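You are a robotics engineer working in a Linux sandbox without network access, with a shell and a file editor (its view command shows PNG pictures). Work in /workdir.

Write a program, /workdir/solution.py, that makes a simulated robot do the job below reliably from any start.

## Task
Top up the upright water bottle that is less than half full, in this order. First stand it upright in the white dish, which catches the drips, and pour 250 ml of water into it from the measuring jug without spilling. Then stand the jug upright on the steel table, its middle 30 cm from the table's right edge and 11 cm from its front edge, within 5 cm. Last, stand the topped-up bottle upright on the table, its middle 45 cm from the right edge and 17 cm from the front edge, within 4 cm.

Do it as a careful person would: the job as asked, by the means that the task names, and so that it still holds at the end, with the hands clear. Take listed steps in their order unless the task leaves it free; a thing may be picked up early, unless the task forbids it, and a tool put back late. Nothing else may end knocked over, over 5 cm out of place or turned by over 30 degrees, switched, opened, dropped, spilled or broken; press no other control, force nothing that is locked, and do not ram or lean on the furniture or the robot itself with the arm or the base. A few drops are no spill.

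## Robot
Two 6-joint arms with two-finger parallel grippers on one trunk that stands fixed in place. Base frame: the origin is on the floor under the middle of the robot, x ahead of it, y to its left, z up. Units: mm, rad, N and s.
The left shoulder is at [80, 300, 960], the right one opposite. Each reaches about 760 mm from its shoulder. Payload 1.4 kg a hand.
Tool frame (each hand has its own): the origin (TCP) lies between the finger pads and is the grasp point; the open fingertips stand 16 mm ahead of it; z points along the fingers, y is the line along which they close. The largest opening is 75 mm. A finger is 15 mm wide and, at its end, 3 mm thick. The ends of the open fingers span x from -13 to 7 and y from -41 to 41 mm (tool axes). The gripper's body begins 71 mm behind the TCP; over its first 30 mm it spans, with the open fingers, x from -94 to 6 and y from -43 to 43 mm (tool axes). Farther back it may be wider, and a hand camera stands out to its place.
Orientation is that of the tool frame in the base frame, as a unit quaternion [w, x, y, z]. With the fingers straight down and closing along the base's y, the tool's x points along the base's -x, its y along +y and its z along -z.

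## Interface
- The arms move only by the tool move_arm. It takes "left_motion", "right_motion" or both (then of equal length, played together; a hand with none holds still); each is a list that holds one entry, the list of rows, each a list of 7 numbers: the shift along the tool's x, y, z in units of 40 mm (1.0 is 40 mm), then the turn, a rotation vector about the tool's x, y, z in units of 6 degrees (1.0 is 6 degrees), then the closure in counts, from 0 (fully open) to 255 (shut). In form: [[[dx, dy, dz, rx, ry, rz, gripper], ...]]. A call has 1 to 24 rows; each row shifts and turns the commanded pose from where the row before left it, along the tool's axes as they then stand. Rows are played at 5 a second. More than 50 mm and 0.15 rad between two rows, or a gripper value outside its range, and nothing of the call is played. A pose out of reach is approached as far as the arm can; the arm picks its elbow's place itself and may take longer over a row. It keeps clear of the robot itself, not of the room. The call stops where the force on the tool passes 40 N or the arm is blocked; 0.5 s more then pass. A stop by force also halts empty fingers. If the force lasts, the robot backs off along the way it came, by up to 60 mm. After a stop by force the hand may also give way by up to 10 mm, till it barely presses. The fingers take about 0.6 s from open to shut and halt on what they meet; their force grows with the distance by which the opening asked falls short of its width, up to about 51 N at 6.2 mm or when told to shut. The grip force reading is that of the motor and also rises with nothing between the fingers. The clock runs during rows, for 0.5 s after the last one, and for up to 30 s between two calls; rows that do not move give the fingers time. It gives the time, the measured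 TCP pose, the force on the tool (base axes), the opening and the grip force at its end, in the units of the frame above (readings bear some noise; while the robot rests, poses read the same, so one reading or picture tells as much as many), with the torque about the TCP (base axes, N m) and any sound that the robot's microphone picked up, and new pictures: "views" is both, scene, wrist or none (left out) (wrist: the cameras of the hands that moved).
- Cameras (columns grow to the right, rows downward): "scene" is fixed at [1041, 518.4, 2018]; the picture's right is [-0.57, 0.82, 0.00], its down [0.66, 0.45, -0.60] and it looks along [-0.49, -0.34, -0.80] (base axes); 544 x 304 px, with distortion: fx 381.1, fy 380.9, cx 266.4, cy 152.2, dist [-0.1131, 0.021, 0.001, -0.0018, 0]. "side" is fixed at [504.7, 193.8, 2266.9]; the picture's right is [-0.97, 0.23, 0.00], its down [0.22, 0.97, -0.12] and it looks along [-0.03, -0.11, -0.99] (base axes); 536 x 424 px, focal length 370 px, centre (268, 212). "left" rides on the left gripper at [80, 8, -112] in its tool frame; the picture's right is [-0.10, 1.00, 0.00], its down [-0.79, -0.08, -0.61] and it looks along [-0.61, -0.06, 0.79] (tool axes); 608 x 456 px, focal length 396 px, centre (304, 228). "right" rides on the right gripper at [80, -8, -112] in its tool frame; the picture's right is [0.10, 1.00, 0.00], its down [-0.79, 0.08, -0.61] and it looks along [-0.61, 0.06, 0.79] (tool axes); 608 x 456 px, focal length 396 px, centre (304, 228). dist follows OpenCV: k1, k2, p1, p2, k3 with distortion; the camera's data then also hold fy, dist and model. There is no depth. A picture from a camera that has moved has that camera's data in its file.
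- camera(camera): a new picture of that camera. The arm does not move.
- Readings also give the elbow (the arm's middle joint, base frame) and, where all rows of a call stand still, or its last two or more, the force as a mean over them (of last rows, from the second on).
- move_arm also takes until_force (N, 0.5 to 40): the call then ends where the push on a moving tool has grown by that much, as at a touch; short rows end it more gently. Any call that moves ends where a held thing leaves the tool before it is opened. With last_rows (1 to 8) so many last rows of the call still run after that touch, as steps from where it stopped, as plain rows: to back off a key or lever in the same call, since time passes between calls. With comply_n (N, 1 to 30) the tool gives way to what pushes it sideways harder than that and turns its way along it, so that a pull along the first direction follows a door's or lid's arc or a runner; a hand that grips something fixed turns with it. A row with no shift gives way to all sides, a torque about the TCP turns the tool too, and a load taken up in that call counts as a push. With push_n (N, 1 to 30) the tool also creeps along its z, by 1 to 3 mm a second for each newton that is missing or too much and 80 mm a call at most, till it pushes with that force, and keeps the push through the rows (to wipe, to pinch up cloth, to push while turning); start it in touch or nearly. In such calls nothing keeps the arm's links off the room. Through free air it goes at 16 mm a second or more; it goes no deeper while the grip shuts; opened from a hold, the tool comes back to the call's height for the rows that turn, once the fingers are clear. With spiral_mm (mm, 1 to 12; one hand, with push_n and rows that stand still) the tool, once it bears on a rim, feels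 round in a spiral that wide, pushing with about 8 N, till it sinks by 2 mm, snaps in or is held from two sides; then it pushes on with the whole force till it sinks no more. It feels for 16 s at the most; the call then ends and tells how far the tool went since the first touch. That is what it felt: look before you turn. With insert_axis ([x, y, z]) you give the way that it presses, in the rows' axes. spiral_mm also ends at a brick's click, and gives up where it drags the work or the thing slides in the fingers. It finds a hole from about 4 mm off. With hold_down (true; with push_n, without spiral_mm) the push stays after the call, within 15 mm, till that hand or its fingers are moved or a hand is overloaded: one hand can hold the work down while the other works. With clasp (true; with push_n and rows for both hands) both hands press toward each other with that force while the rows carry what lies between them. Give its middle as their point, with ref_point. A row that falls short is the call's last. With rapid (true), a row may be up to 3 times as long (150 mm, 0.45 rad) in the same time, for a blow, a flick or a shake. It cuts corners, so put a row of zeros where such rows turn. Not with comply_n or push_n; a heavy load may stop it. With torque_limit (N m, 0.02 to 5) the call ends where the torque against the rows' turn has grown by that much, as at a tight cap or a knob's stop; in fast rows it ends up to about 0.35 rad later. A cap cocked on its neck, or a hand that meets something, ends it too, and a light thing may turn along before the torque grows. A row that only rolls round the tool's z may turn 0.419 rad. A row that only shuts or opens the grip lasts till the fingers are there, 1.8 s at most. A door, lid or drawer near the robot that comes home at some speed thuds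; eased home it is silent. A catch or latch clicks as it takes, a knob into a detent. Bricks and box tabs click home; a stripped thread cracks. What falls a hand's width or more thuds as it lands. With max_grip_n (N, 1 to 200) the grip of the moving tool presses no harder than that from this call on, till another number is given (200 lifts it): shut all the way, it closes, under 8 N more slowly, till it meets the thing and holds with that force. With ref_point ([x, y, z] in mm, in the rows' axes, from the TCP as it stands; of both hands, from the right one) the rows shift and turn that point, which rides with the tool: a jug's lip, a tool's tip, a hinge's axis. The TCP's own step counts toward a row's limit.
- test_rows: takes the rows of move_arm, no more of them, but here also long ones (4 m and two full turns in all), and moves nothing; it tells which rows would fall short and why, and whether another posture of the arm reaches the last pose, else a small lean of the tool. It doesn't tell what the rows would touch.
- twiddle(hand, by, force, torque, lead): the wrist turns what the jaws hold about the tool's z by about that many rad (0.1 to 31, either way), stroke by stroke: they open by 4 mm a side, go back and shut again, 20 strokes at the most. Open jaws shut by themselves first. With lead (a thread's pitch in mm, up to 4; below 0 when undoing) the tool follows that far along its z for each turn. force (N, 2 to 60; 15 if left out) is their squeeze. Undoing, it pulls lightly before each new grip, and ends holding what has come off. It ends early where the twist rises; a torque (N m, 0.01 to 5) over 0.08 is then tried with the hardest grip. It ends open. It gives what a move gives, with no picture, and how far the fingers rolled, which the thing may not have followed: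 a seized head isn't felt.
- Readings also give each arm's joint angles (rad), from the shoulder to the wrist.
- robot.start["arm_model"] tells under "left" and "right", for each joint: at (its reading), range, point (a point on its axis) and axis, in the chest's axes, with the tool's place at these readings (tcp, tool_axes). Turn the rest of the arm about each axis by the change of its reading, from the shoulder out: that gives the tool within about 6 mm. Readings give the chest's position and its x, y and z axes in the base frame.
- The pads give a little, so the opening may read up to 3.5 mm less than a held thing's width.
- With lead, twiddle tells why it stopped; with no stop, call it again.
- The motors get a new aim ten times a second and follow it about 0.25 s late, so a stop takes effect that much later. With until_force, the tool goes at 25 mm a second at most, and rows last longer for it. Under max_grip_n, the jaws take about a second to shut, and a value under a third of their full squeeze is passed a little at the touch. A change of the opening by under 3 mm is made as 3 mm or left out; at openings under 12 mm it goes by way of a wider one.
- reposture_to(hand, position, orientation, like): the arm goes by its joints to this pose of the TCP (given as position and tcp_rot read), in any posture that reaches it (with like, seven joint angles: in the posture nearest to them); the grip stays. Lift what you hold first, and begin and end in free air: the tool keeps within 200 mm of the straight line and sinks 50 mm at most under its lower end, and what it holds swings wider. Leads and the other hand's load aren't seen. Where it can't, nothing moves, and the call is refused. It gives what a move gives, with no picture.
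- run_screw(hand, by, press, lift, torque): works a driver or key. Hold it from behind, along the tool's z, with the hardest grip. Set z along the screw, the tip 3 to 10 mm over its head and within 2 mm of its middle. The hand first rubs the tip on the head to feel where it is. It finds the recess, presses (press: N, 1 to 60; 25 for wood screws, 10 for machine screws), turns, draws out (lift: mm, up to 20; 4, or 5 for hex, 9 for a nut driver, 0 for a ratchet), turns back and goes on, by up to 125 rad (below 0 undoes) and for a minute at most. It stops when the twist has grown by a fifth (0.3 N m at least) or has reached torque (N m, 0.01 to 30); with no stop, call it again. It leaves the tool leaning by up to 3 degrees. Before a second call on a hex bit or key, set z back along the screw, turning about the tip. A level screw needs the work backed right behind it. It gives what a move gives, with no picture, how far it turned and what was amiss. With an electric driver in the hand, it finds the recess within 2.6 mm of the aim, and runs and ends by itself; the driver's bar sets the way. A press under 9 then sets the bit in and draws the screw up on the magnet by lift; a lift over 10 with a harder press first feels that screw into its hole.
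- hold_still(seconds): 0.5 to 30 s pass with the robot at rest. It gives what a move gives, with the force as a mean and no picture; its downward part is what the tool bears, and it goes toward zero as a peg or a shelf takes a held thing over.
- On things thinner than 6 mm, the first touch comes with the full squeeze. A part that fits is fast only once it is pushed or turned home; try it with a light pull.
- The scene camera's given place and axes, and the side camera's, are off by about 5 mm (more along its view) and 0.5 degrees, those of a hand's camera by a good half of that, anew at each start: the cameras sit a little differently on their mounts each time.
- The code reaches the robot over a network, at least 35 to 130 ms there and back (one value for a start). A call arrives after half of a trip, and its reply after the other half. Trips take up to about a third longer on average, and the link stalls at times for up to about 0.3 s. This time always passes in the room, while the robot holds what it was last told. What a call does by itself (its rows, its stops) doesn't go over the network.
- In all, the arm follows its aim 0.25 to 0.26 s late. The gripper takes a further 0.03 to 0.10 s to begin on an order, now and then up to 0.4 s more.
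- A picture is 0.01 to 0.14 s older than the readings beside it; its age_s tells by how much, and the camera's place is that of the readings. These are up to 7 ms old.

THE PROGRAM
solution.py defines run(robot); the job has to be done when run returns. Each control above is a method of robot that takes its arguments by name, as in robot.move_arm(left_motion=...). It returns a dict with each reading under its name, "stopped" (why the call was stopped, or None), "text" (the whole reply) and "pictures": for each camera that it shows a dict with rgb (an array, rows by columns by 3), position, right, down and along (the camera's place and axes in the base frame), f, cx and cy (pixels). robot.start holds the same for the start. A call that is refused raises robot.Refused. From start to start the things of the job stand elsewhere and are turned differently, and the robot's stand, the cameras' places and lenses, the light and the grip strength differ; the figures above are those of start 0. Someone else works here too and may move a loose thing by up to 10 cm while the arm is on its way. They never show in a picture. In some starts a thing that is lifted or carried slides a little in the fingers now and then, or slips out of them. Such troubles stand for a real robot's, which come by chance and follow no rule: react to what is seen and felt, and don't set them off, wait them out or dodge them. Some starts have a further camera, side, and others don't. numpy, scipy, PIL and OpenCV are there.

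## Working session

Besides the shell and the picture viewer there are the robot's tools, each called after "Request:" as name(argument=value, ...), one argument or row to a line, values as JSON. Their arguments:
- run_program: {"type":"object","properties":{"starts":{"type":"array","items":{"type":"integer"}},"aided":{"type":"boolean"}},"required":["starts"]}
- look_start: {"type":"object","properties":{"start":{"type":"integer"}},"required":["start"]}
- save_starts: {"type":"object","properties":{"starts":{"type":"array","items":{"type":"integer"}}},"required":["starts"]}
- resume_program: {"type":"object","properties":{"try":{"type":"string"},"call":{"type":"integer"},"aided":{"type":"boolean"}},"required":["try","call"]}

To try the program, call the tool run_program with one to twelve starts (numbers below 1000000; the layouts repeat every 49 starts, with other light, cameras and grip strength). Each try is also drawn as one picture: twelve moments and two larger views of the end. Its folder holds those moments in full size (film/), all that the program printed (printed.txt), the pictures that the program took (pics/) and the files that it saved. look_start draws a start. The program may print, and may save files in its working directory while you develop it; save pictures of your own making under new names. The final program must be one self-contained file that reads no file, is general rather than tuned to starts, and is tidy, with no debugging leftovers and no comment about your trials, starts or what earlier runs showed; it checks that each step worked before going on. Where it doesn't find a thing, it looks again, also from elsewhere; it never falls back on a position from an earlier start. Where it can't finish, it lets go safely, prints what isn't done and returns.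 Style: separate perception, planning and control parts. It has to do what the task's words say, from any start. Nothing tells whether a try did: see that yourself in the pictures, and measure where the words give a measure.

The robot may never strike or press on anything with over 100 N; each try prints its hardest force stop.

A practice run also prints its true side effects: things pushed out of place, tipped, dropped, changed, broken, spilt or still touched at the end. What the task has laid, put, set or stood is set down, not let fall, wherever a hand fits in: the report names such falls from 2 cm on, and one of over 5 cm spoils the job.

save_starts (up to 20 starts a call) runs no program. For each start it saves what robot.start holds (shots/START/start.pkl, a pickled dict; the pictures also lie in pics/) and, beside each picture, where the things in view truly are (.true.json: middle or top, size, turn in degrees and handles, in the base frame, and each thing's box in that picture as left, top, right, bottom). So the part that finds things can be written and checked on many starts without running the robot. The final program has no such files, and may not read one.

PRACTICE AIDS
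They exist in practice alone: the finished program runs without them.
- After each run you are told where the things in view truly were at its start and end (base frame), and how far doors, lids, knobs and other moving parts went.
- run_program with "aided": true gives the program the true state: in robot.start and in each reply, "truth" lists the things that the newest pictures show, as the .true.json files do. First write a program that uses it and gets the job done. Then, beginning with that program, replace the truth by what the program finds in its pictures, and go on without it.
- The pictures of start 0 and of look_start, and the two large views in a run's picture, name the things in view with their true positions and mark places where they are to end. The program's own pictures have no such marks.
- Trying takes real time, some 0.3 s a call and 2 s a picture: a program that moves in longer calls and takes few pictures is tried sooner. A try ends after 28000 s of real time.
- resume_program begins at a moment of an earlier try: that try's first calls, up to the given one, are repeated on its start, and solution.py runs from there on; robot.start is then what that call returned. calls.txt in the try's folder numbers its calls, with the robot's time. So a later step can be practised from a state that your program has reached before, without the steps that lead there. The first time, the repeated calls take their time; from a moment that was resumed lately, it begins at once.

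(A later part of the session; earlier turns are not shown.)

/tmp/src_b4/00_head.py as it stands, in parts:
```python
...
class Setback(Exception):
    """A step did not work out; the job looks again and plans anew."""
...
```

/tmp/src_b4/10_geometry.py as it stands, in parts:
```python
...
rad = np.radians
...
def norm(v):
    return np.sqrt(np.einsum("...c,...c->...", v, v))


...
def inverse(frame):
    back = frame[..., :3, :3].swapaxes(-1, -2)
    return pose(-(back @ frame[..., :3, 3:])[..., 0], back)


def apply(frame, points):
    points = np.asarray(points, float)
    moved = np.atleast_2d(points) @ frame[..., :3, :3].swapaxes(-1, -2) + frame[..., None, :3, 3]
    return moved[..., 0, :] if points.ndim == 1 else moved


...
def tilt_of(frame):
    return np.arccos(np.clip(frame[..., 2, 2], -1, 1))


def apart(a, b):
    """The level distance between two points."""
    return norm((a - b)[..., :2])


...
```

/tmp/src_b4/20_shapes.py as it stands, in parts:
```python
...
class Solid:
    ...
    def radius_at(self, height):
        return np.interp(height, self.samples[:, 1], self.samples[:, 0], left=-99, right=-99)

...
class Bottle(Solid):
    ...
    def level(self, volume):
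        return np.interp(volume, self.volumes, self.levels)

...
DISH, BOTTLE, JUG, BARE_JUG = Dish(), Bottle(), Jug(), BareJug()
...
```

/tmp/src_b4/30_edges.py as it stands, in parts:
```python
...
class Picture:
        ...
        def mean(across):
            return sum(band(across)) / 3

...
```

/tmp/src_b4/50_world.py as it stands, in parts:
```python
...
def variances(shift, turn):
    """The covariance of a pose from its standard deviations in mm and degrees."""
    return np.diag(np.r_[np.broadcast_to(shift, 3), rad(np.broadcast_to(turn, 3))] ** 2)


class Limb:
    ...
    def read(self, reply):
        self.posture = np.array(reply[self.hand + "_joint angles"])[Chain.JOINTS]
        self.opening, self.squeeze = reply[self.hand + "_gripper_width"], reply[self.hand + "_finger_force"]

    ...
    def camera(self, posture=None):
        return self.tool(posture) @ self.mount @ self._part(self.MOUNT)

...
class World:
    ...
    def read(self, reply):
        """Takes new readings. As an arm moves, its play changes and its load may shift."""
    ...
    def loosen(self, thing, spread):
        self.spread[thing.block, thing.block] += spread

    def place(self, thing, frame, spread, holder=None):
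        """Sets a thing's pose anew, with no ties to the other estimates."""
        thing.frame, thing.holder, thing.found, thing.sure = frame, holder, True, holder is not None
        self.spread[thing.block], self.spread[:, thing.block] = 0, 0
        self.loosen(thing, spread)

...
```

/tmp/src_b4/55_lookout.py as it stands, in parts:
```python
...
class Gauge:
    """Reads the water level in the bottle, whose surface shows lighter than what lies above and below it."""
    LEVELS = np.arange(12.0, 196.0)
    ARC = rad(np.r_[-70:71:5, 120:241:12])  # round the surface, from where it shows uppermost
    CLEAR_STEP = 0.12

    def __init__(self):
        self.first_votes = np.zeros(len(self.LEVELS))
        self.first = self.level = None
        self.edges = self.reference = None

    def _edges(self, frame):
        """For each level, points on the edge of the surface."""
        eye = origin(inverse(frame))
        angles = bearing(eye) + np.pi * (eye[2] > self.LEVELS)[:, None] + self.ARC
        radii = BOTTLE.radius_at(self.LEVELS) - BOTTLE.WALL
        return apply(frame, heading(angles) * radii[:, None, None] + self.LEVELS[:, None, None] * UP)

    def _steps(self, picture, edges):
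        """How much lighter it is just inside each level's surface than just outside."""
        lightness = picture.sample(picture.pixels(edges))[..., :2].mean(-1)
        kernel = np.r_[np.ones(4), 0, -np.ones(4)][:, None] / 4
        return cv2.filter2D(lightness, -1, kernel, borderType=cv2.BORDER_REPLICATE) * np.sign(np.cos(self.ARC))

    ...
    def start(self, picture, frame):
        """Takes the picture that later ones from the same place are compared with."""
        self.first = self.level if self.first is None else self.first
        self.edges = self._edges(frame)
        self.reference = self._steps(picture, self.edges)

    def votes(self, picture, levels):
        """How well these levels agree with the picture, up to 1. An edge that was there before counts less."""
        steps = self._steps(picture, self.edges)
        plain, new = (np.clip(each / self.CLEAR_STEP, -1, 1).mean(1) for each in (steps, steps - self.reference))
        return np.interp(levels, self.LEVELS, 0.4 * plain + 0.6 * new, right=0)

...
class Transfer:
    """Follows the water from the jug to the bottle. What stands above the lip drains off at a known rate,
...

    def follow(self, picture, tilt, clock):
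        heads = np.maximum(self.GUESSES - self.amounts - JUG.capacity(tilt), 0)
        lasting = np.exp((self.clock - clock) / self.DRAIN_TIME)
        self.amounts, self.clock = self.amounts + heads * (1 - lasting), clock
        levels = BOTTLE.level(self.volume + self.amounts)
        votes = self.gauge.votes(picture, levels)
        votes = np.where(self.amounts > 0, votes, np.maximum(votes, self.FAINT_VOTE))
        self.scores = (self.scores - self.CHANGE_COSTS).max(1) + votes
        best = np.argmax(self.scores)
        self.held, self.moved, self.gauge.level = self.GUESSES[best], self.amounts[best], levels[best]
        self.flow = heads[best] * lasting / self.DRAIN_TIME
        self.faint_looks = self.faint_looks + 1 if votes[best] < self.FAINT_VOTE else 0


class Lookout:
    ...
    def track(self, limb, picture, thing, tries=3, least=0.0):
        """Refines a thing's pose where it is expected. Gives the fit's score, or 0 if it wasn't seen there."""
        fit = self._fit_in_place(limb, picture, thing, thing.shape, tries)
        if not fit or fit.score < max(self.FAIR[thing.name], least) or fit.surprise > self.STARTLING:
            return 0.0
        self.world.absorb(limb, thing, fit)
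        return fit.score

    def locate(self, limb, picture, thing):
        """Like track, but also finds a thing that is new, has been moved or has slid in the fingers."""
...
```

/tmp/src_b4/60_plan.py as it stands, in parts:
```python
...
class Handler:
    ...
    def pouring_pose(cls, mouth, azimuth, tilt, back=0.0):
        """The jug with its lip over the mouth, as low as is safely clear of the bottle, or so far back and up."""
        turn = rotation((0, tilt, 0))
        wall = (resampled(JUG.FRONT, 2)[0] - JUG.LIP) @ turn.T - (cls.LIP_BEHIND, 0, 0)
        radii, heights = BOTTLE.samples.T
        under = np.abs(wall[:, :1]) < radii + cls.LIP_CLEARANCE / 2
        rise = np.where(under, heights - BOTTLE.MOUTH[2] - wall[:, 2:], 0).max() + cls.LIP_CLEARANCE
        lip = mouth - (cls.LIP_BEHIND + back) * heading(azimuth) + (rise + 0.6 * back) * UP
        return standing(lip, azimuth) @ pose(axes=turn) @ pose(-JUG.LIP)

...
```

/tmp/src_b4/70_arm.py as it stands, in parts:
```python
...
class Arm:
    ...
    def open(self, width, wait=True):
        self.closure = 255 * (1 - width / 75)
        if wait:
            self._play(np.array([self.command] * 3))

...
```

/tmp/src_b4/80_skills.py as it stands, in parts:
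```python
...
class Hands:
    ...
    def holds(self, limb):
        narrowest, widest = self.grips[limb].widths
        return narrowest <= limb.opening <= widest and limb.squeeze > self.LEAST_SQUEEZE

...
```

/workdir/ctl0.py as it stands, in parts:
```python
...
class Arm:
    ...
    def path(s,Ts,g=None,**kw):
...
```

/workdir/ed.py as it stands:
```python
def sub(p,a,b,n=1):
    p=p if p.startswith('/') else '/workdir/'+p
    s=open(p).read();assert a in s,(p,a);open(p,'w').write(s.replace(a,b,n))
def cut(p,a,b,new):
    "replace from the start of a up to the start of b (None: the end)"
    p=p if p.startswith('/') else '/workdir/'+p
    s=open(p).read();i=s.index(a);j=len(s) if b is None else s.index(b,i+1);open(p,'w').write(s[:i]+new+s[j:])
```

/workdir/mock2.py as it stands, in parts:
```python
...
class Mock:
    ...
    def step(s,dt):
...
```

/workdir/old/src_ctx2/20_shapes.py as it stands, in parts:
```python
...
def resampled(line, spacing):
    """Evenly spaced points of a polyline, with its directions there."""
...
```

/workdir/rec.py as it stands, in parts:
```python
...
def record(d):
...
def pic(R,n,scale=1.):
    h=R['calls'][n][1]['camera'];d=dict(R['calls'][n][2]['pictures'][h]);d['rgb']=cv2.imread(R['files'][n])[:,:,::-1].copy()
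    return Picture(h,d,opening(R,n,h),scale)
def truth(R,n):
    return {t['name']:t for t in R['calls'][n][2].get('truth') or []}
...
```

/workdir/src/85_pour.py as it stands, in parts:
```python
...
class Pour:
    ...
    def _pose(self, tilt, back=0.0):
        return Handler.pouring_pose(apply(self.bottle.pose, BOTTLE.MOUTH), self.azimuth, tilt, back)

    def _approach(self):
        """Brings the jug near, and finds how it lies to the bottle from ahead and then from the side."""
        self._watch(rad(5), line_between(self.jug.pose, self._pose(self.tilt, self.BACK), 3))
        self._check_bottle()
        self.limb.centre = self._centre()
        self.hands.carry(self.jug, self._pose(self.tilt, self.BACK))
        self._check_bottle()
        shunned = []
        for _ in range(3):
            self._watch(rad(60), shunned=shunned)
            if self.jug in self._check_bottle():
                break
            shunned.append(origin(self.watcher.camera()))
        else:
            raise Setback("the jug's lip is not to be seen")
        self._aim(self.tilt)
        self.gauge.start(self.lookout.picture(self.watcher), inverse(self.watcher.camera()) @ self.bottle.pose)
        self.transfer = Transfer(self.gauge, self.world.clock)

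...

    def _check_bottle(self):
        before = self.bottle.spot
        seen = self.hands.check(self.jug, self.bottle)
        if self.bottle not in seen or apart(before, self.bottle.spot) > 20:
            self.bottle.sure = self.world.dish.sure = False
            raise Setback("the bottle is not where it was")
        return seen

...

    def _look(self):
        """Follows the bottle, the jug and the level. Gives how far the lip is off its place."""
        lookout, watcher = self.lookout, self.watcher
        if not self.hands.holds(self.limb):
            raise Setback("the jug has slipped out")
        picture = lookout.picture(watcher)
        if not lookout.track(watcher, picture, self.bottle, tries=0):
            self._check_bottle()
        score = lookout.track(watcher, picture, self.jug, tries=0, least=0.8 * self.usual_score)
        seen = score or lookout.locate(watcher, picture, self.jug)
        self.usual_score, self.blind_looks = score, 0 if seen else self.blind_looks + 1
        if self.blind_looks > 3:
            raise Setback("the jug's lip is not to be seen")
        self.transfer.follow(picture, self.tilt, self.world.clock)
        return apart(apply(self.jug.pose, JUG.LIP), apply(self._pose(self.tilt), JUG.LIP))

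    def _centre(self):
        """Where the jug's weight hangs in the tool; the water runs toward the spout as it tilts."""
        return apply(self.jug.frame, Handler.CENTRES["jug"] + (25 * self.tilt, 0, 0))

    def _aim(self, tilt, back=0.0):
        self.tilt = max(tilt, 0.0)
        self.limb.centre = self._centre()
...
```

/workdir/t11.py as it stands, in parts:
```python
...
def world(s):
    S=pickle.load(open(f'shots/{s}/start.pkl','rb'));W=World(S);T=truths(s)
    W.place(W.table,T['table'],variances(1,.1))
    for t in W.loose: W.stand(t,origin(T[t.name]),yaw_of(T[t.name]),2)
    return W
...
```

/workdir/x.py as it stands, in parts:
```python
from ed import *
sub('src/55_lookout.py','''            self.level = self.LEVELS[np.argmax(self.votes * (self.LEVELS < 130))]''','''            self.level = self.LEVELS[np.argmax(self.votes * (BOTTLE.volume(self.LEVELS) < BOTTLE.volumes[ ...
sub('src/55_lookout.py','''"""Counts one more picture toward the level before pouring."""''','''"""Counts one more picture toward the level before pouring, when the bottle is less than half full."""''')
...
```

```bash
cd /workdir && export OMP_NUM_THREADS=1 OPENBLAS_NUM_THREADS=1 && cat > t66.py <<'E'
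"true bottle motion, lip place and model gap at each look"
from rec import *
def gap(J,B):
    pts=np.concatenate([resampled(JUG.FRONT,1)[0]]);p=apply(inverse(B)@J,pts);r=norm(p[:,:2])
    S=BOTTLE.samples;d=np.hypot(r[:,None]-S[:,0],p[:,2:]-S[:,1]);i,j=np.unravel_index(d.argmin(),d.shape)
    inside=(r<BOTTLE.radius_at(p[:,2]))&(p[:,2]<233)
    return (-1 if inside.any() else 1)*d.min(),S[j,1]
for d in sys.argv[1:]:
    R=record('runs/'+d);ns=[n for n,E in R['est'].items() if E['where'].startswith(('_look','_approach'))]
    t0=np.array(truth(R,ns[0]-3)['part-filled water bottle']['centre']) if 'part-filled water bottle' in truth(R,ns[0]-3) else None
    out=[]
    for n in ns:
        E=R['est'][n];t=truth(R,n).get('part-filled water bottle');J,B=E['poses']['jug'],E['poses']['bottle']
        if t0 is None:t0=np.array(t['centre'])
        g,z=gap(J,B);out.append(f"{np.degrees(tilt_of(J)):.0f}:{norm((np.array(t['centre'])-t0)[:2]):.0f}{'t%d'%t['tilt'] if t['tilt'] else ''}|{g:.0f}@{z:.0f}")
    print(d,' '.join(out))
E
timeout 500 python3 t66.py 021_start49 021_start51 021_start53 021_start59 022_start111 022_start113 022_start118 022_start124 020_start24; sed -n '/class Jug/,/^class\|^[A-Z]* = /p' src/20_shapes.py; sed -n '/^class Handler/,/def room/p' src/60_plan.py
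```

```text
021_start49 28:6t2|-1@224 29:6t2|-1@224 29:5t2|1@232 30:6t2|1@232 31:6t2|1@232 33:5t1|5@232 34:4t1|6@232 35:5t1|6@232 37:4|8@232 38:4|8@232 39:4t1|7@232 40:5t1|5@232 41:4|8@232 42:5|8@232 43:4|10@232 44:5|8@232 45:4|8@232 46:5|7@232 47:5|6@232 48:6t1|7@232 48:5|8@232 49:5|8@232 50:5|8@232 51:5|8@232 52:5|8@232 52:5|8@232 53:5|7@232 54:5|7@232 54:5|7@232 56:5|7@232 57:6|8@232 57:5|7@232 58:6|7@232 58:6|7@232 59:6|8@232 59:6|7@232 52:6|7@232 52:6|7@232
021_start51 28:1t1|7@232 28:1t1|8@232 29:0|9@232 30:1t1|6@232 32:3t1|4@232 33:3t2|4@232 34:2t1|7@232 36:1|9@232 37:1|9@232 38:1|9@232 39:1|8@232 40:1|8@232 41:1|8@232 42:1|7@232 43:2|7@232 44:2|7@232 45:1|8@232 46:2t1|7@232 47:2|8@232 48:2|7@232 48:2|7@232 49:2|8@232 50:3|7@232 51:2|7@232 52:2|7@232 52:2|8@232 53:2|7@232 54:2|7@232 55:2|8@232 56:2|8@232 57:2|7@232 57:2|8@232 58:2|8@232 58:2|8@232 59:2|7@232 59:2|7@232 51:5t1|7@232 51:3|7@232
021_start53 28:0|7@232 29:0|7@232 29:0|8@232 30:1|5@232 32:2t1|4@232 33:4t2|3@232 34:2|7@232 35:2|8@232 37:2|9@232 38:2|8@232 39:2|9@232 40:2|8@232 41:2|8@232 42:2|7@232 43:2|7@232 44:2|7@232 45:2|7@232 46:2|7@232 47:2|7@232 48:2|7@232 48:2|7@232 49:2|7@232 50:2|7@232 51:2|7@232 52:2|8@232 53:2|7@232 53:2|8@232 54:2|7@232 55:2|7@232 56:2|6@232 57:2|6@232 58:2|6@232 58:2|6@232 58:2|7@232 59:2|7@232 59:2|6@232 52:3|8@232 51:2|8@232
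021_start59 28:0|4@232 28:0|4@232 29:0|4@232 30:1t1|2@232 32:0|6@232 33:0|6@232 34:0|8@232 36:0|12@232 36:0|10@232 38:0|6@232 39:0|6@232 40:0|5@232 41:0|6@232 42:0|5@232 43:0|5@232 44:0|5@232 45:0|5@232 46:0|5@232 46:0|6@232 48:0|5@232 49:0|6@232 49:0|6@232 50:0|6@232 51:0|6@232 52:1|5@232 53:0|6@232 53:0|6@232 54:0|5@232 55:0|6@232 56:0|6@232 56:0|6@232 58:0|5@232 59:0|5@232 59:0|6@232 59:0|6@232 59:0|6@232 52:0|8@232 52:0|7@232
022_start111 28:0|8@232 28:0|9@232 29:0|9@232 30:1|6@232 32:2t1|4@232 33:2|5@232 34:2|6@232 35:1|8@232 37:2|7@232 38:1|11@232 39:1|11@232 40:1|7@232 41:1|6@232 42:2|6@232 43:2|6@232 44:2|7@232 45:3|6@232 46:2|6@232 47:2|7@232 48:2|7@232 48:2|7@232 49:2|7@232 51:2|7@232 51:2|7@232 51:2|8@232 52:2|7@232 54:2|7@232 54:2|7@232 55:2|7@232 56:2|7@232 56:2|7@232 57:2|7@232 59:2|7@232 59:2|7@232 59:2|6@232 59:2|6@232 52:2|7@232 52:2|7@232
022_start113 29:0|6@232 29:0|8@232 29:0|9@232 30:1|7@232 32:2t1|5@232 33:3t1|3@232 34:2|10@232 35:2|7@232 36:2|9@232 38:2|7@232 39:2|7@232 40:2|6@232 41:2|7@232 42:2|7@232 43:3|6@232 44:2|5@232 45:2|5@232 46:2|6@232 47:2|6@232 48:2|5@232 49:2|5@232 49:3|5@232 50:2|6@232 51:2|5@232 52:2|6@232 53:2|6@232 53:2|6@232 54:2|6@232 55:2|7@232 56:2|5@232 56:2|7@232 58:2|5@232 58:2|5@232 58:2|5@232 58:2|5@232 52:2|7@232 51:2|6@232
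022_start118 28:0|7@232 28:0|7@232 29:0|7@232 30:2t1|4@232 32:3t1|2@232 33:2|6@232 34:2|6@232 35:1|10@232 37:2|8@232 38:2|8@232 39:1|9@232 40:1|8@232 41:1|8@232 42:2|7@232 43:2|7@232 44:3t1|5@232 45:3t1|6@232 46:4t1|6@232 47:3t1|6@232 48:4t1|5@232 48:3t1|6@232 49:3t1|6@232 50:3t1|6@232 51:3t1|6@232 52:3t1|7@232 53:3|7@232 53:4t1|6@232 54:3|6@232 55:3|6@232 56:3|7@232 57:3|6@232 58:3|6@232 58:3|6@232 59:3|6@232 59:3|6@232 59:3|7@232 52:2|8@232 52:2|8@232
022_start124 29:4t1|-1@220 29:4t1|-1@220 28:5|3@232 28:5|4@232 29:6|4@232 30:6|5@232 32:7t1|3@232 33:6|6@232 34:6|7@232 36:6|7@232 36:6|7@232 38:6|7@232 39:6|7@232 40:6|8@232 41:6|7@232 42:6|7@232 43:6|7@232 44:6|8@232 45:6|7@232 46:6|7@232 47:6|7@232 48:6|7@232 49:6|7@232 49:6|8@232 50:6|7@232 51:6|8@232 52:6|7@232 53:6|7@232 53:6|7@232 54:6|7@232 55:6|8@232 56:6|8@232 57:6|6@232 58:6|7@232 58:6|7@232 59:6|7@232 59:6|7@232 59:6|8@232 52:6|6@232 52:6|7@232
020_start24 28:0|8@232 28:0|9@232 28:0|9@232 29:0|8@232 31:2t1|5@232 31:3t1|5@232 32:3t1|5@232 33:3t1|5@232 34:1|9@232 35:1|8@232 36:1|7@232 36:2|8@232 37:1|7@232 38:2|8@232 39:3t1|6@232 40:3t1|6@232 40:3t1|5@232 41:4t1|5@232 42:4t1|5@232 43:4t1|5@232 43:5t1|5@232 44:5t1|4@232 44:4t1|5@232 45:4t1|6@232 46:3|6@232 46:3|7@232 47:3|6@232 47:3|6@232 48:4t1|6@232 49:3t1|6@232 49:3t1|7@232 49:3t1|6@232 49:3|7@232 50:3|7@232 51:4t1|7@232 51:4t1|6@232 51:4t1|7@232 51:4t1|6@232 52:3|6@232 52:3|6@232 52:3|6@232 53:3|6@232 53:4|6@232 54:3|6@232 54:3|6@232 54:3|6@232 55:3|5@232 55:3|5@232 55:3|6@232 56:3|6@232 56:3|5@232 57:3|6@232 57:3|6@232 57:3|6@232 57:3|6@232 57:4|6@232 57:4|5@232 58:3|6@232 58:4|6@232 58:4|6@232 59:3|6@232 59:3|6@232 59:3|5@232 52:5t1|6@232 52:5t1|6@232
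class Jug(BareJug):
    """x points to the spout; the handle's bar stands on the other side."""
    HULL = [(0, 56, 0, 75), (0, 60, 75, 145), (60, 11, 125, 145), (-93, 12, 28, 136), (-72, 12, 122, 137)]
    SPOUT, ROUND = 11.6, False
    MIDDLE = np.array([-8.0, 0.0, 0.0])
    LIP = np.array([70.3, 0.0, BareJug.HEIGHT])
    FRONT = np.array([LIP, (58.7, 0, 122), (50.6, 0, 0)])  # the wall under the lip

    def __init__(self):
        super().__init__()
        self.bar = resampled([(-60, 0, 129.6), (-84.5, 0, 131), (-93, 0, 127.4), (-96.4, 0, 119), (-93, 0, 32)], 5)
        self.tilts = rad(np.arange(0, 96, 2))
        self.capacities = np.array([self._capacity(tilt) for tilt in self.tilts])

    def _capacity(self, tilt):
        x, z, _ = lattice(np.arange(-59, 60, 2), np.arange(5, 145, 2)).T
        widths = 2 * np.sqrt(np.maximum((47.4 + self.SLANT * z) ** 2 - x ** 2, 0))
        depths = (self.LIP[2] - z) * np.cos(tilt) - (self.LIP[0] - x) * np.sin(tilt)
        return (widths * np.clip(depths / 2 + 0.5, 0, 1)).sum() * 4 / 1000

    def capacity(self, tilt):
        """How much it holds at this tilt."""
        return np.interp(tilt, self.tilts, self.capacities)

    def brimming_tilt(self, volume):
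        return np.interp(-volume, -self.capacities, self.tilts)

    def bar_sides(self, eye):
        """The bar's middle line, the direction across it as seen, and the way to its contour."""
        points, directions = self.bar
        across = unit(np.cross(points - eye, directions))
        axes = np.array([5.6, 11.3, 5.6])
        return points, across, axes ** 2 * across / norm(axes * across)[..., None]

    def contours(self, eye):
        points, across, reach = self.bar_sides(eye)
        bar = joined(labelled(points + reach, across, EDGE), labelled(points - reach, -across, EDGE))
        return joined(super().contours(eye), chosen(bar, ~self.covers(eye, bar[0], 1)))


class TableTop:
class Handler:
    """Plans how the things are gripped, slid, carried and put."""
    NECK_HEIGHT, NECK_PITCHES, NECK_TURNS = 224.0, rad([15, 5, -5]), rad(np.arange(-60, 61, 10))
    BAR, BAR_TURN = np.array([-94.6, 0.0, 93.0]), rad(-3.9)  # of the handle, and of the fingers that lie flat on it
    CENTRES = {"dish": np.zeros(3), "bottle": np.array([0.0, 0.0, 60.0]), "jug": np.array([0.0, 0.0, 45.0])}
    JUG_WEIGHT, SLIDING_LOAD, POUR_TILTS = 7.3, 1.5, rad([25, 45, 70])
    LIP_BEHIND, LIP_CLEARANCE = 3.0, 5.0  # from the middle of the mouth, and from the bottle

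    def __init__(self, world):
        self.world = world
        self.pourer = world.limbs["right"]
        frame = self._pinch(self.BAR, np.pi + self.BAR_TURN, rad(2.2), 1, rad(14)) @ pose((0, 0, 7))
        self.handle_grip = Grip(frame, frame, frame @ pose((0, 0, -80)), 42, 200, (6, 17))

    def room(self, limb, *without):
```

```bash
cd /workdir && export OMP_NUM_THREADS=1 OPENBLAS_NUM_THREADS=1 && cat > t67.py <<'E'
"replay Gauge + Transfer: fixed edges against edges that follow the estimate"
from rec import *
import re
for d in sorted(glob.glob('runs/02[0-9]_*')):
    if sys.argv[1:] and not any(a in d for a in sys.argv[1:]):continue
    R=record(d);rows={}
    for l in open(f'{d}/log.txt'):
        m=re.match(r'\s*(\d+)\s+([\d.]+).*POUR tilt ([\d.]+)/([\d.]+)',l)
        if m:rows[int(m[1])]=[float(x) for x in m.groups()[1:]]
    refs=[n for n,E in R['est'].items() if E['where'].startswith('_approach')]
    ns=[n for n in rows if n in R['files'] and not(len(refs)>1 and n>refs[1])];Ps={n:pic(R,n) for n in ns}
    fr=lambda n:inverse(R['est'][n]['cam'])@R['est'][n]['poses']['bottle']
    res=[]
    for mode in range(3):
        g=Gauge();g.level=R['est'][refs[0]]['level']
        if mode==0:g.start(pic(R,refs[0]),fr(refs[0]))
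        else:g.start(Ps[ns[6]],fr(ns[6]))
        T=Transfer(g,rows[ns[6]][0]);vs=[];mf=0
        for n in ns[7:]:
            c,t,_=rows[n]
            if mode==2:g.edges=g._edges(fr(n))
            T.follow(Ps[n],rad(t),c);mf=max(mf,T.faint_looks)
            if T.moved>10:vs.append(g.votes(Ps[n],g.level))
        res.append(f'{g.poured:4.0f} held {T.held:.0f} v{np.mean(vs):.2f} f{mf}')
    print(d[5:],f'{g.first:.0f}',' | '.join(res),flush=True)
E
timeout 570 python3 t67.py
```

```text
020_start11 73  252 held 542 v0.62 f0 |  252 held 542 v0.62 f0 |  248 held 538 v0.51 f1
020_start19 73  246 held 540 v0.52 f1 |  244 held 538 v0.49 f0 |  246 held 540 v0.57 f0
020_start24 72  272 held 540 v0.32 f1 |  274 held 542 v0.33 f0 |  264 held 532 v0.29 f1
020_start25 72  244 held 548 v0.37 f1 |  248 held 552 v0.43 f0 |  236 held 540 v0.44 f1
020_start36 71  250 held 532 v0.48 f0 |  254 held 536 v0.49 f0 |  254 held 536 v0.52 f0
020_start38 72  245 held 528 v0.47 f0 |  249 held 532 v0.54 f0 |  247 held 530 v0.58 f0
020_start55 72  252 held 544 v0.54 f0 |  258 held 550 v0.59 f0 |  254 held 546 v0.55 f0
020_start9 72  243 held 538 v0.49 f0 |  248 held 544 v0.46 f0 |  245 held 540 v0.49 f1
021_start49 73  251 held 550 v0.44 f0 |  255 held 554 v0.49 f1 |  249 held 548 v0.48 f1
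021_start51 73  248 held 544 v0.40 f1 |  248 held 544 v0.51 f0 |  242 held 538 v0.51 f0
021_start52 72  250 held 542 v0.54 f0 |  256 held 548 v0.54 f0 |  250 held 542 v0.49 f1
021_start53 71  252 held 548 v0.54 f0 |  252 held 548 v0.48 f0 |  252 held 548 v0.50 f0
021_start56 71  247 held 534 v0.43 f1 |  253 held 540 v0.49 f0 |  255 held 542 v0.49 f0
021_start57 72  258 held 548 v0.48 f2 |  260 held 550 v0.52 f0 |  258 held 548 v0.48 f0
021_start59 72  251 held 532 v0.49 f0 |  255 held 536 v0.50 f0 |  251 held 532 v0.49 f0
021_start61 72  248 held 538 v0.61 f0 |  252 held 542 v0.51 f0 |  250 held 540 v0.51 f0
022_start111 73  251 held 540 v0.61 f0 |  255 held 544 v0.61 f0 |  251 held 540 v0.62 f0
022_start113 72  245 held 550 v0.53 f0 |  243 held 548 v0.53 f0 |  238 held 542 v0.53 f0
022_start114 72  243 held 544 v0.61 f0 |  245 held 546 v0.51 f0 |  241 held 542 v0.60 f0
022_start115 72  249 held 548 v0.45 f1 |  253 held 552 v0.54 f0 |  251 held 550 v0.49 f0
022_start116 73  243 held 518 v0.30 f0 |  263 held 538 v0.36 f1 |  269 held 544 v0.34 f1
022_start118 73  254 held 542 v0.47 f1 |  252 held 540 v0.54 f0 |  254 held 542 v0.56 f0
022_start120 73  248 held 538 v0.57 f0 |  250 held 540 v0.60 f0 |  255 held 546 v0.59 f0
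022_start124 72  247 held 538 v0.58 f0 |  255 held 546 v0.52 f1 |  255 held 546 v0.51 f0
```

```bash
cd /workdir && export OMP_NUM_THREADS=1 OPENBLAS_NUM_THREADS=1 && cat > t68.py <<'E'
"audit: true motion of things while they are not held"
from rec import *
N={'bottle':'part-filled water bottle','jug':'measuring jug','dish':'dish'}
for d in sorted(glob.glob('runs/0[2-9][0-9]_*')):
    if not os.path.exists(d+'/rec.pkl') or sys.argv[1:] and not any(a in d for a in sys.argv[1:]):continue
    R=record(d);out=[];lines=open(d+'/log.txt').read().split('\n');held={};step={};cur=''
    for l in lines:
        w=l.split()
        if len(w)==4 and w[3].isupper() and not w[3].startswith('_'):cur=w[3].lower()
        if len(w)>3 and w[0].isdigit():step.setdefault(int(w[0]),cur)
    for k,name in N.items():
        last=None
        for n in sorted(R['calls']):
            t=truth(R,n).get(name)
            if not t:continue
            p=np.array(t.get('centre',t.get('top')),float);s=step.get(n,'')
            own={'bottle':'bottle','jug':'jug','dish':'move_dish'}[k] in s or (k=='jug' and s=='pour') or s=='free_hands'
            if last and not own and not last[2] and norm(p-last[0])>2.2:out.append(f"{k}@{last[1]}-{n}:{s}:{norm(p-last[0]):.0f}")
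            last=(p,n,own)
    print(d[5:],'chk',sum('_check_bottle<_look' in l for l in lines),' '.join(out),flush=True)
E
timeout 570 python3 t68.py
```

```text
020_start11 chk 0 
020_start19 chk 0 bottle@123-124:pour:2
020_start24 chk 0 bottle@94-95:pour:2 bottle@102-103:pour:2 bottle@218-219:pour:2
020_start25 chk 0 bottle@112-113:pour:6 bottle@119-120:pour:2 bottle@123-124:pour:2 bottle@195-196:pour:2 bottle@196-197:pour:2 bottle@202-203:pour:3 bottle@203-204:pour:2 bottle@204-205:pour:5
020_start36 chk 0 bottle@93-94:pour:4 bottle@182-183:pour:5 bottle@183-184:pour:7
020_start38 chk 0 bottle@99-100:pour:3 bottle@220-221:pour:3
020_start55 chk 0 bottle@125-126:pour:4 bottle@134-135:pour:3 bottle@194-195:pour:5 bottle@202-203:pour:4 bottle@203-204:pour:6
020_start9 chk 0 bottle@113-114:pour:4 bottle@143-144:pour:3
021_start49 chk 0 bottle@94-95:pour:6 bottle@170-171:pour:5 bottle@171-172:pour:6
021_start51 chk 0 bottle@110-111:pour:2 bottle@174-175:pour:3 bottle@177-178:pour:2 bottle@179-180:pour:4 bottle@180-181:pour:5
021_start52 chk 0 bottle@124-125:pour:4 bottle@131-132:pour:3 bottle@135-136:pour:2 bottle@199-200:pour:3 bottle@203-204:pour:4 bottle@206-207:pour:8
021_start53 chk 0 bottle@114-115:pour:2
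021_start56 chk 0 bottle@154-155:pour:3
021_start57 chk 0 bottle@109-110:pour:2 bottle@116-117:pour:2 bottle@186-187:pour:7 bottle@187-188:pour:7
021_start59 chk 0 
021_start61 chk 0 bottle@122-123:pour:2
022_start111 chk 0 dish@49-50:stand_bottle_in_dish:4
022_start113 chk 0 
022_start114 chk 0 bottle@114-115:pour:5
022_start115 chk 0 bottle@99-100:pour:4 bottle@110-111:pour:3
022_start116 chk 2 bottle@93-94:pour:17 bottle@97-98:pour:2 bottle@99-100:pour:2 bottle@103-104:pour:2 bottle@108-109:pour:4 dish@219-220:stand_bottle_on_table:2
022_start118 chk 0 
022_start120 chk 0 bottle@98-99:pour:5
022_start124 chk 0 bottle@107-108:pour:4
```

```bash
cd /workdir && export OMP_NUM_THREADS=1 OPENBLAS_NUM_THREADS=1 && rm -rf /tmp/src_b5 && cp -r src /tmp/src_b5 && cat > /tmp/e.py <<'E'
from ed import *
P='src/60_plan.py'
sub(P,'''    LIP_BEHIND, LIP_CLEARANCE = 3.0, 5.0  # from the middle of the mouth, and from the bottle
''','''    LIP_BEHIND = 3.0  # from the middle of the mouth
    SPOUT_GAPS = rad([30, 45, 60]), (15.0, 10.5, 8.5)  # by the tilt, to the bottle; the arm strays most at first
''')
sub(P,'''        under = np.abs(wall[:, :1]) < radii + cls.LIP_CLEARANCE / 2
        rise = np.where(under, heights - BOTTLE.MOUTH[2] - wall[:, 2:], 0).max() + cls.LIP_CLEARANCE
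''','''        squares = np.interp(tilt, *cls.SPOUT_GAPS) ** 2 - np.maximum(np.abs(wall[:, :1]) - radii, 0) ** 2
        rise = (heights - BOTTLE.MOUTH[2] - wall[:, 2:] + np.sqrt(np.abs(squares)))[squares > 0].max()
''')
P='src/55_lookout.py'
sub(P,"        self.edges = self.reference = None\n","        self.reference = None\n")
sub(P,'''        self.edges = self._edges(frame)
        self.reference = self._steps(picture, self.edges)
''','''        self.reference = self._steps(picture, self._edges(frame))
''')
sub(P,"def votes(self, picture, levels):","def votes(self, picture, frame, levels):")
sub(P,"        steps = self._steps(picture, self.edges)\n","        steps = self._steps(picture, self._edges(frame))\n")
sub(P,"def follow(self, picture, tilt, clock):","def follow(self, picture, frame, tilt, clock):")
sub(P,"self.gauge.votes(picture, levels)","self.gauge.votes(picture, frame, levels)")
sub(P,'''    """Reads the water level in the bottle, whose surface shows lighter than what lies above and below it."""''',
'''    """Reads the water level in the bottle, whose surface shows lighter than what lies above and below it.
    Each picture comes with the bottle's pose in the camera."""''')
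P='src/85_pour.py'
sub(P,'''        self._aim(self.tilt)
        self.gauge.start(self.lookout.picture(self.watcher), inverse(self.watcher.camera()) @ self.bottle.pose)
''','''        for share in (0.7, 0.35, 0):
            self._aim(self.tilt, share * self.BACK)
        self.gauge.start(*self._track())
''')
cut(P,'    def _look(self):','    def _centre(self):','''    def _look(self):
        """Follows the level. Gives how far the lip is off its place."""
        self.transfer.follow(*self._track(), self.tilt, self.world.clock)
        return apart(apply(self.jug.pose, JUG.LIP), apply(self._pose(self.tilt), JUG.LIP))

    def _track(self):
        """Follows the bottle and the jug in a new picture. Gives that, and the bottle's pose in the camera."""
        lookout, watcher = self.lookout, self.watcher
        if not self.hands.holds(self.limb):
            raise Setback("the jug has slipped out")
        picture = lookout.picture(watcher)
        if not lookout.track(watcher, picture, self.bottle, tries=0):
            self.world.loosen(self.bottle, variances((4, 4, 0), 0))
            self._check_bottle(leeway=8)
        score = lookout.track(watcher, picture, self.jug, tries=0, least=0.8 * self.usual_score)
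        seen = score or lookout.locate(watcher, picture, self.jug)
        self.usual_score, self.blind_looks = score, 0 if seen else self.blind_looks + 1
        if self.blind_looks > 3:
            raise Setback("the jug's lip is not to be seen")
        return picture, inverse(watcher.camera()) @ self.bottle.pose

''')
sub(P,"def _check_bottle(self):","def _check_bottle(self, leeway=20):")
sub(P,"apart(before, self.bottle.spot) > 20","apart(before, self.bottle.spot) > leeway")
sub(P,"if self.jug in self._check_bottle():","if self.jug in self._check_bottle(leeway=8):")
E
cat ed.py; python3 /tmp/e.py; PYTHONPATH=. python3 /tmp/e.py 2>&1 | tail -3; cat src/85_pour.py | sed -n 28,125p
```

```text
def sub(p,a,b,n=1):
    p=p if p.startswith('/') else '/workdir/'+p
    s=open(p).read();assert a in s,(p,a);open(p,'w').write(s.replace(a,b,n))
def cut(p,a,b,new):
    "replace from the start of a up to the start of b (None: the end)"
    p=p if p.startswith('/') else '/workdir/'+p
    s=open(p).read();i=s.index(a);j=len(s) if b is None else s.index(b,i+1);open(p,'w').write(s[:i]+new+s[j:])
    s=open(p).read();assert a in s,(p,a);open(p,'w').write(s.replace(a,b,n))
                            ^^^^^^
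AssertionError: ('/workdir/src/60_plan.py', '    LIP_BEHIND, LIP_CLEARANCE = 3.0, 5.0  # from the middle of the mouth, and from the bottle\n')
                self._pause()
                if self.gauge.poured > AMOUNT - self.SHORTFALL:
                    break
        finally:
            if self.hands.holds(self.limb):
                self._aim(self.tilt - rad(8), self.EASED)
                self._aim(self.tilt, self.BACK)

    def _pose(self, tilt, back=0.0):
        return Handler.pouring_pose(apply(self.bottle.pose, BOTTLE.MOUTH), self.azimuth, tilt, back)

    def _approach(self):
        """Brings the jug near, and finds how it lies to the bottle from ahead and then from the side."""
        self._watch(rad(5), line_between(self.jug.pose, self._pose(self.tilt, self.BACK), 3))
        self._check_bottle()
        self.limb.centre = self._centre()
        self.hands.carry(self.jug, self._pose(self.tilt, self.BACK))
        self._check_bottle()
        shunned = []
        for _ in range(3):
            self._watch(rad(60), shunned=shunned)
            if self.jug in self._check_bottle(leeway=8):
                break
            shunned.append(origin(self.watcher.camera()))
        else:
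            raise Setback("the jug's lip is not to be seen")
        for share in (0.7, 0.35, 0):
            self._aim(self.tilt, share * self.BACK)
        self.gauge.start(*self._track())
        self.transfer = Transfer(self.gauge, self.world.clock)

    def _watch(self, angle, way=(), shunned=()):
        """Takes the watcher to a view from this angle off the spout's direction."""
        def liking(eyes):
            sights = eyes - apply(self.bottle.pose, BOTTLE.MOUTH)
            return 1.5 * wrap(bearing(sights) - self.azimuth - angle) ** 2 + ((sights[:, 2] - 60) / 120) ** 2

        first, middle, last = (self._pose(tilt) for tilt in self.TILTS)
        frames = [self.jug.pose, *way, first, last]
        bottle = apply(self.bottle.pose, np.concatenate([circle(30, height, 5)[0] for height in (60, 120, 180, 233)]))
        sights = [bottle, bottle, apply(first, JUG.rim[0]), apply(middle, JUG.skin), apply(last, JUG.rim[0])]
        self.hands.watch(self.limb, [frame @ inverse(self.jug.frame) for frame in frames],
                         [(self.jug, frame) for frame in frames], sights, liking, shunned)

    def _check_bottle(self, leeway=20):
        before = self.bottle.spot
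        seen = self.hands.check(self.jug, self.bottle)
        if self.bottle not in seen or apart(before, self.bottle.spot) > leeway:
            self.bottle.sure = self.world.dish.sure = False
            raise Setback("the bottle is not where it was")
        return seen

    def _stream(self):
        """Tilts on, while the lip is in its place, till the water on its way makes up the amount."""
        transfer, most_held = self.transfer, 0.0
        for _ in range(120):
            miss = self._look()
            if transfer.moved + transfer.flow * self.AFTERFLOW > self.wanted:
                return
            most_held = max(most_held, transfer.held) if transfer.moved > 80 else 0.0
            if transfer.faint_looks > 5 or transfer.held < max(most_held - 80, self.wanted - 20):
                raise Defeat("the level in the bottle doesn't rise as it should")
            capacity = JUG.capacity(self.tilt)
            kept = np.clip(transfer.held - self.wanted - self.LAST_HEAD, capacity - self.RELEASE, capacity)
            self._aim(JUG.brimming_tilt(kept) if miss < 5 else self.tilt)
        raise Setback("the pouring takes too long")

    def _pause(self):
        """Ends the stream, lets the last drops fall and reads the calm level."""
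        self._aim(self.tilt - rad(7), self.EASED)
        for _ in range(2):
            self._aim(self.tilt, self.EASED)
            self._look()

    def _look(self):
        """Follows the level. Gives how far the lip is off its place."""
        self.transfer.follow(*self._track(), self.tilt, self.world.clock)
        return apart(apply(self.jug.pose, JUG.LIP), apply(self._pose(self.tilt), JUG.LIP))

    def _track(self):
        """Follows the bottle and the jug in a new picture. Gives that, and the bottle's pose in the camera."""
        lookout, watcher = self.lookout, self.watcher
        if not self.hands.holds(self.limb):
            raise Setback("the jug has slipped out")
        picture = lookout.picture(watcher)
        if not lookout.track(watcher, picture, self.bottle, tries=0):
            self.world.loosen(self.bottle, variances((4, 4, 0), 0))
            self._check_bottle(leeway=8)
        score = lookout.track(watcher, picture, self.jug, tries=0, least=0.8 * self.usual_score)
        seen = score or lookout.locate(watcher, picture, self.jug)
        self.usual_score, self.blind_looks = score, 0 if seen else self.blind_looks + 1
        if self.blind_looks > 3:
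            raise Setback("the jug's lip is not to be seen")
        return picture, inverse(watcher.camera()) @ self.bottle.pose

    def _centre(self):
        """Where the jug's weight hangs in the tool; the water runs toward the spout as it tilts."""
        return apply(self.jug.frame, Handler.CENTRES["jug"] + (25 * self.tilt, 0, 0))
```

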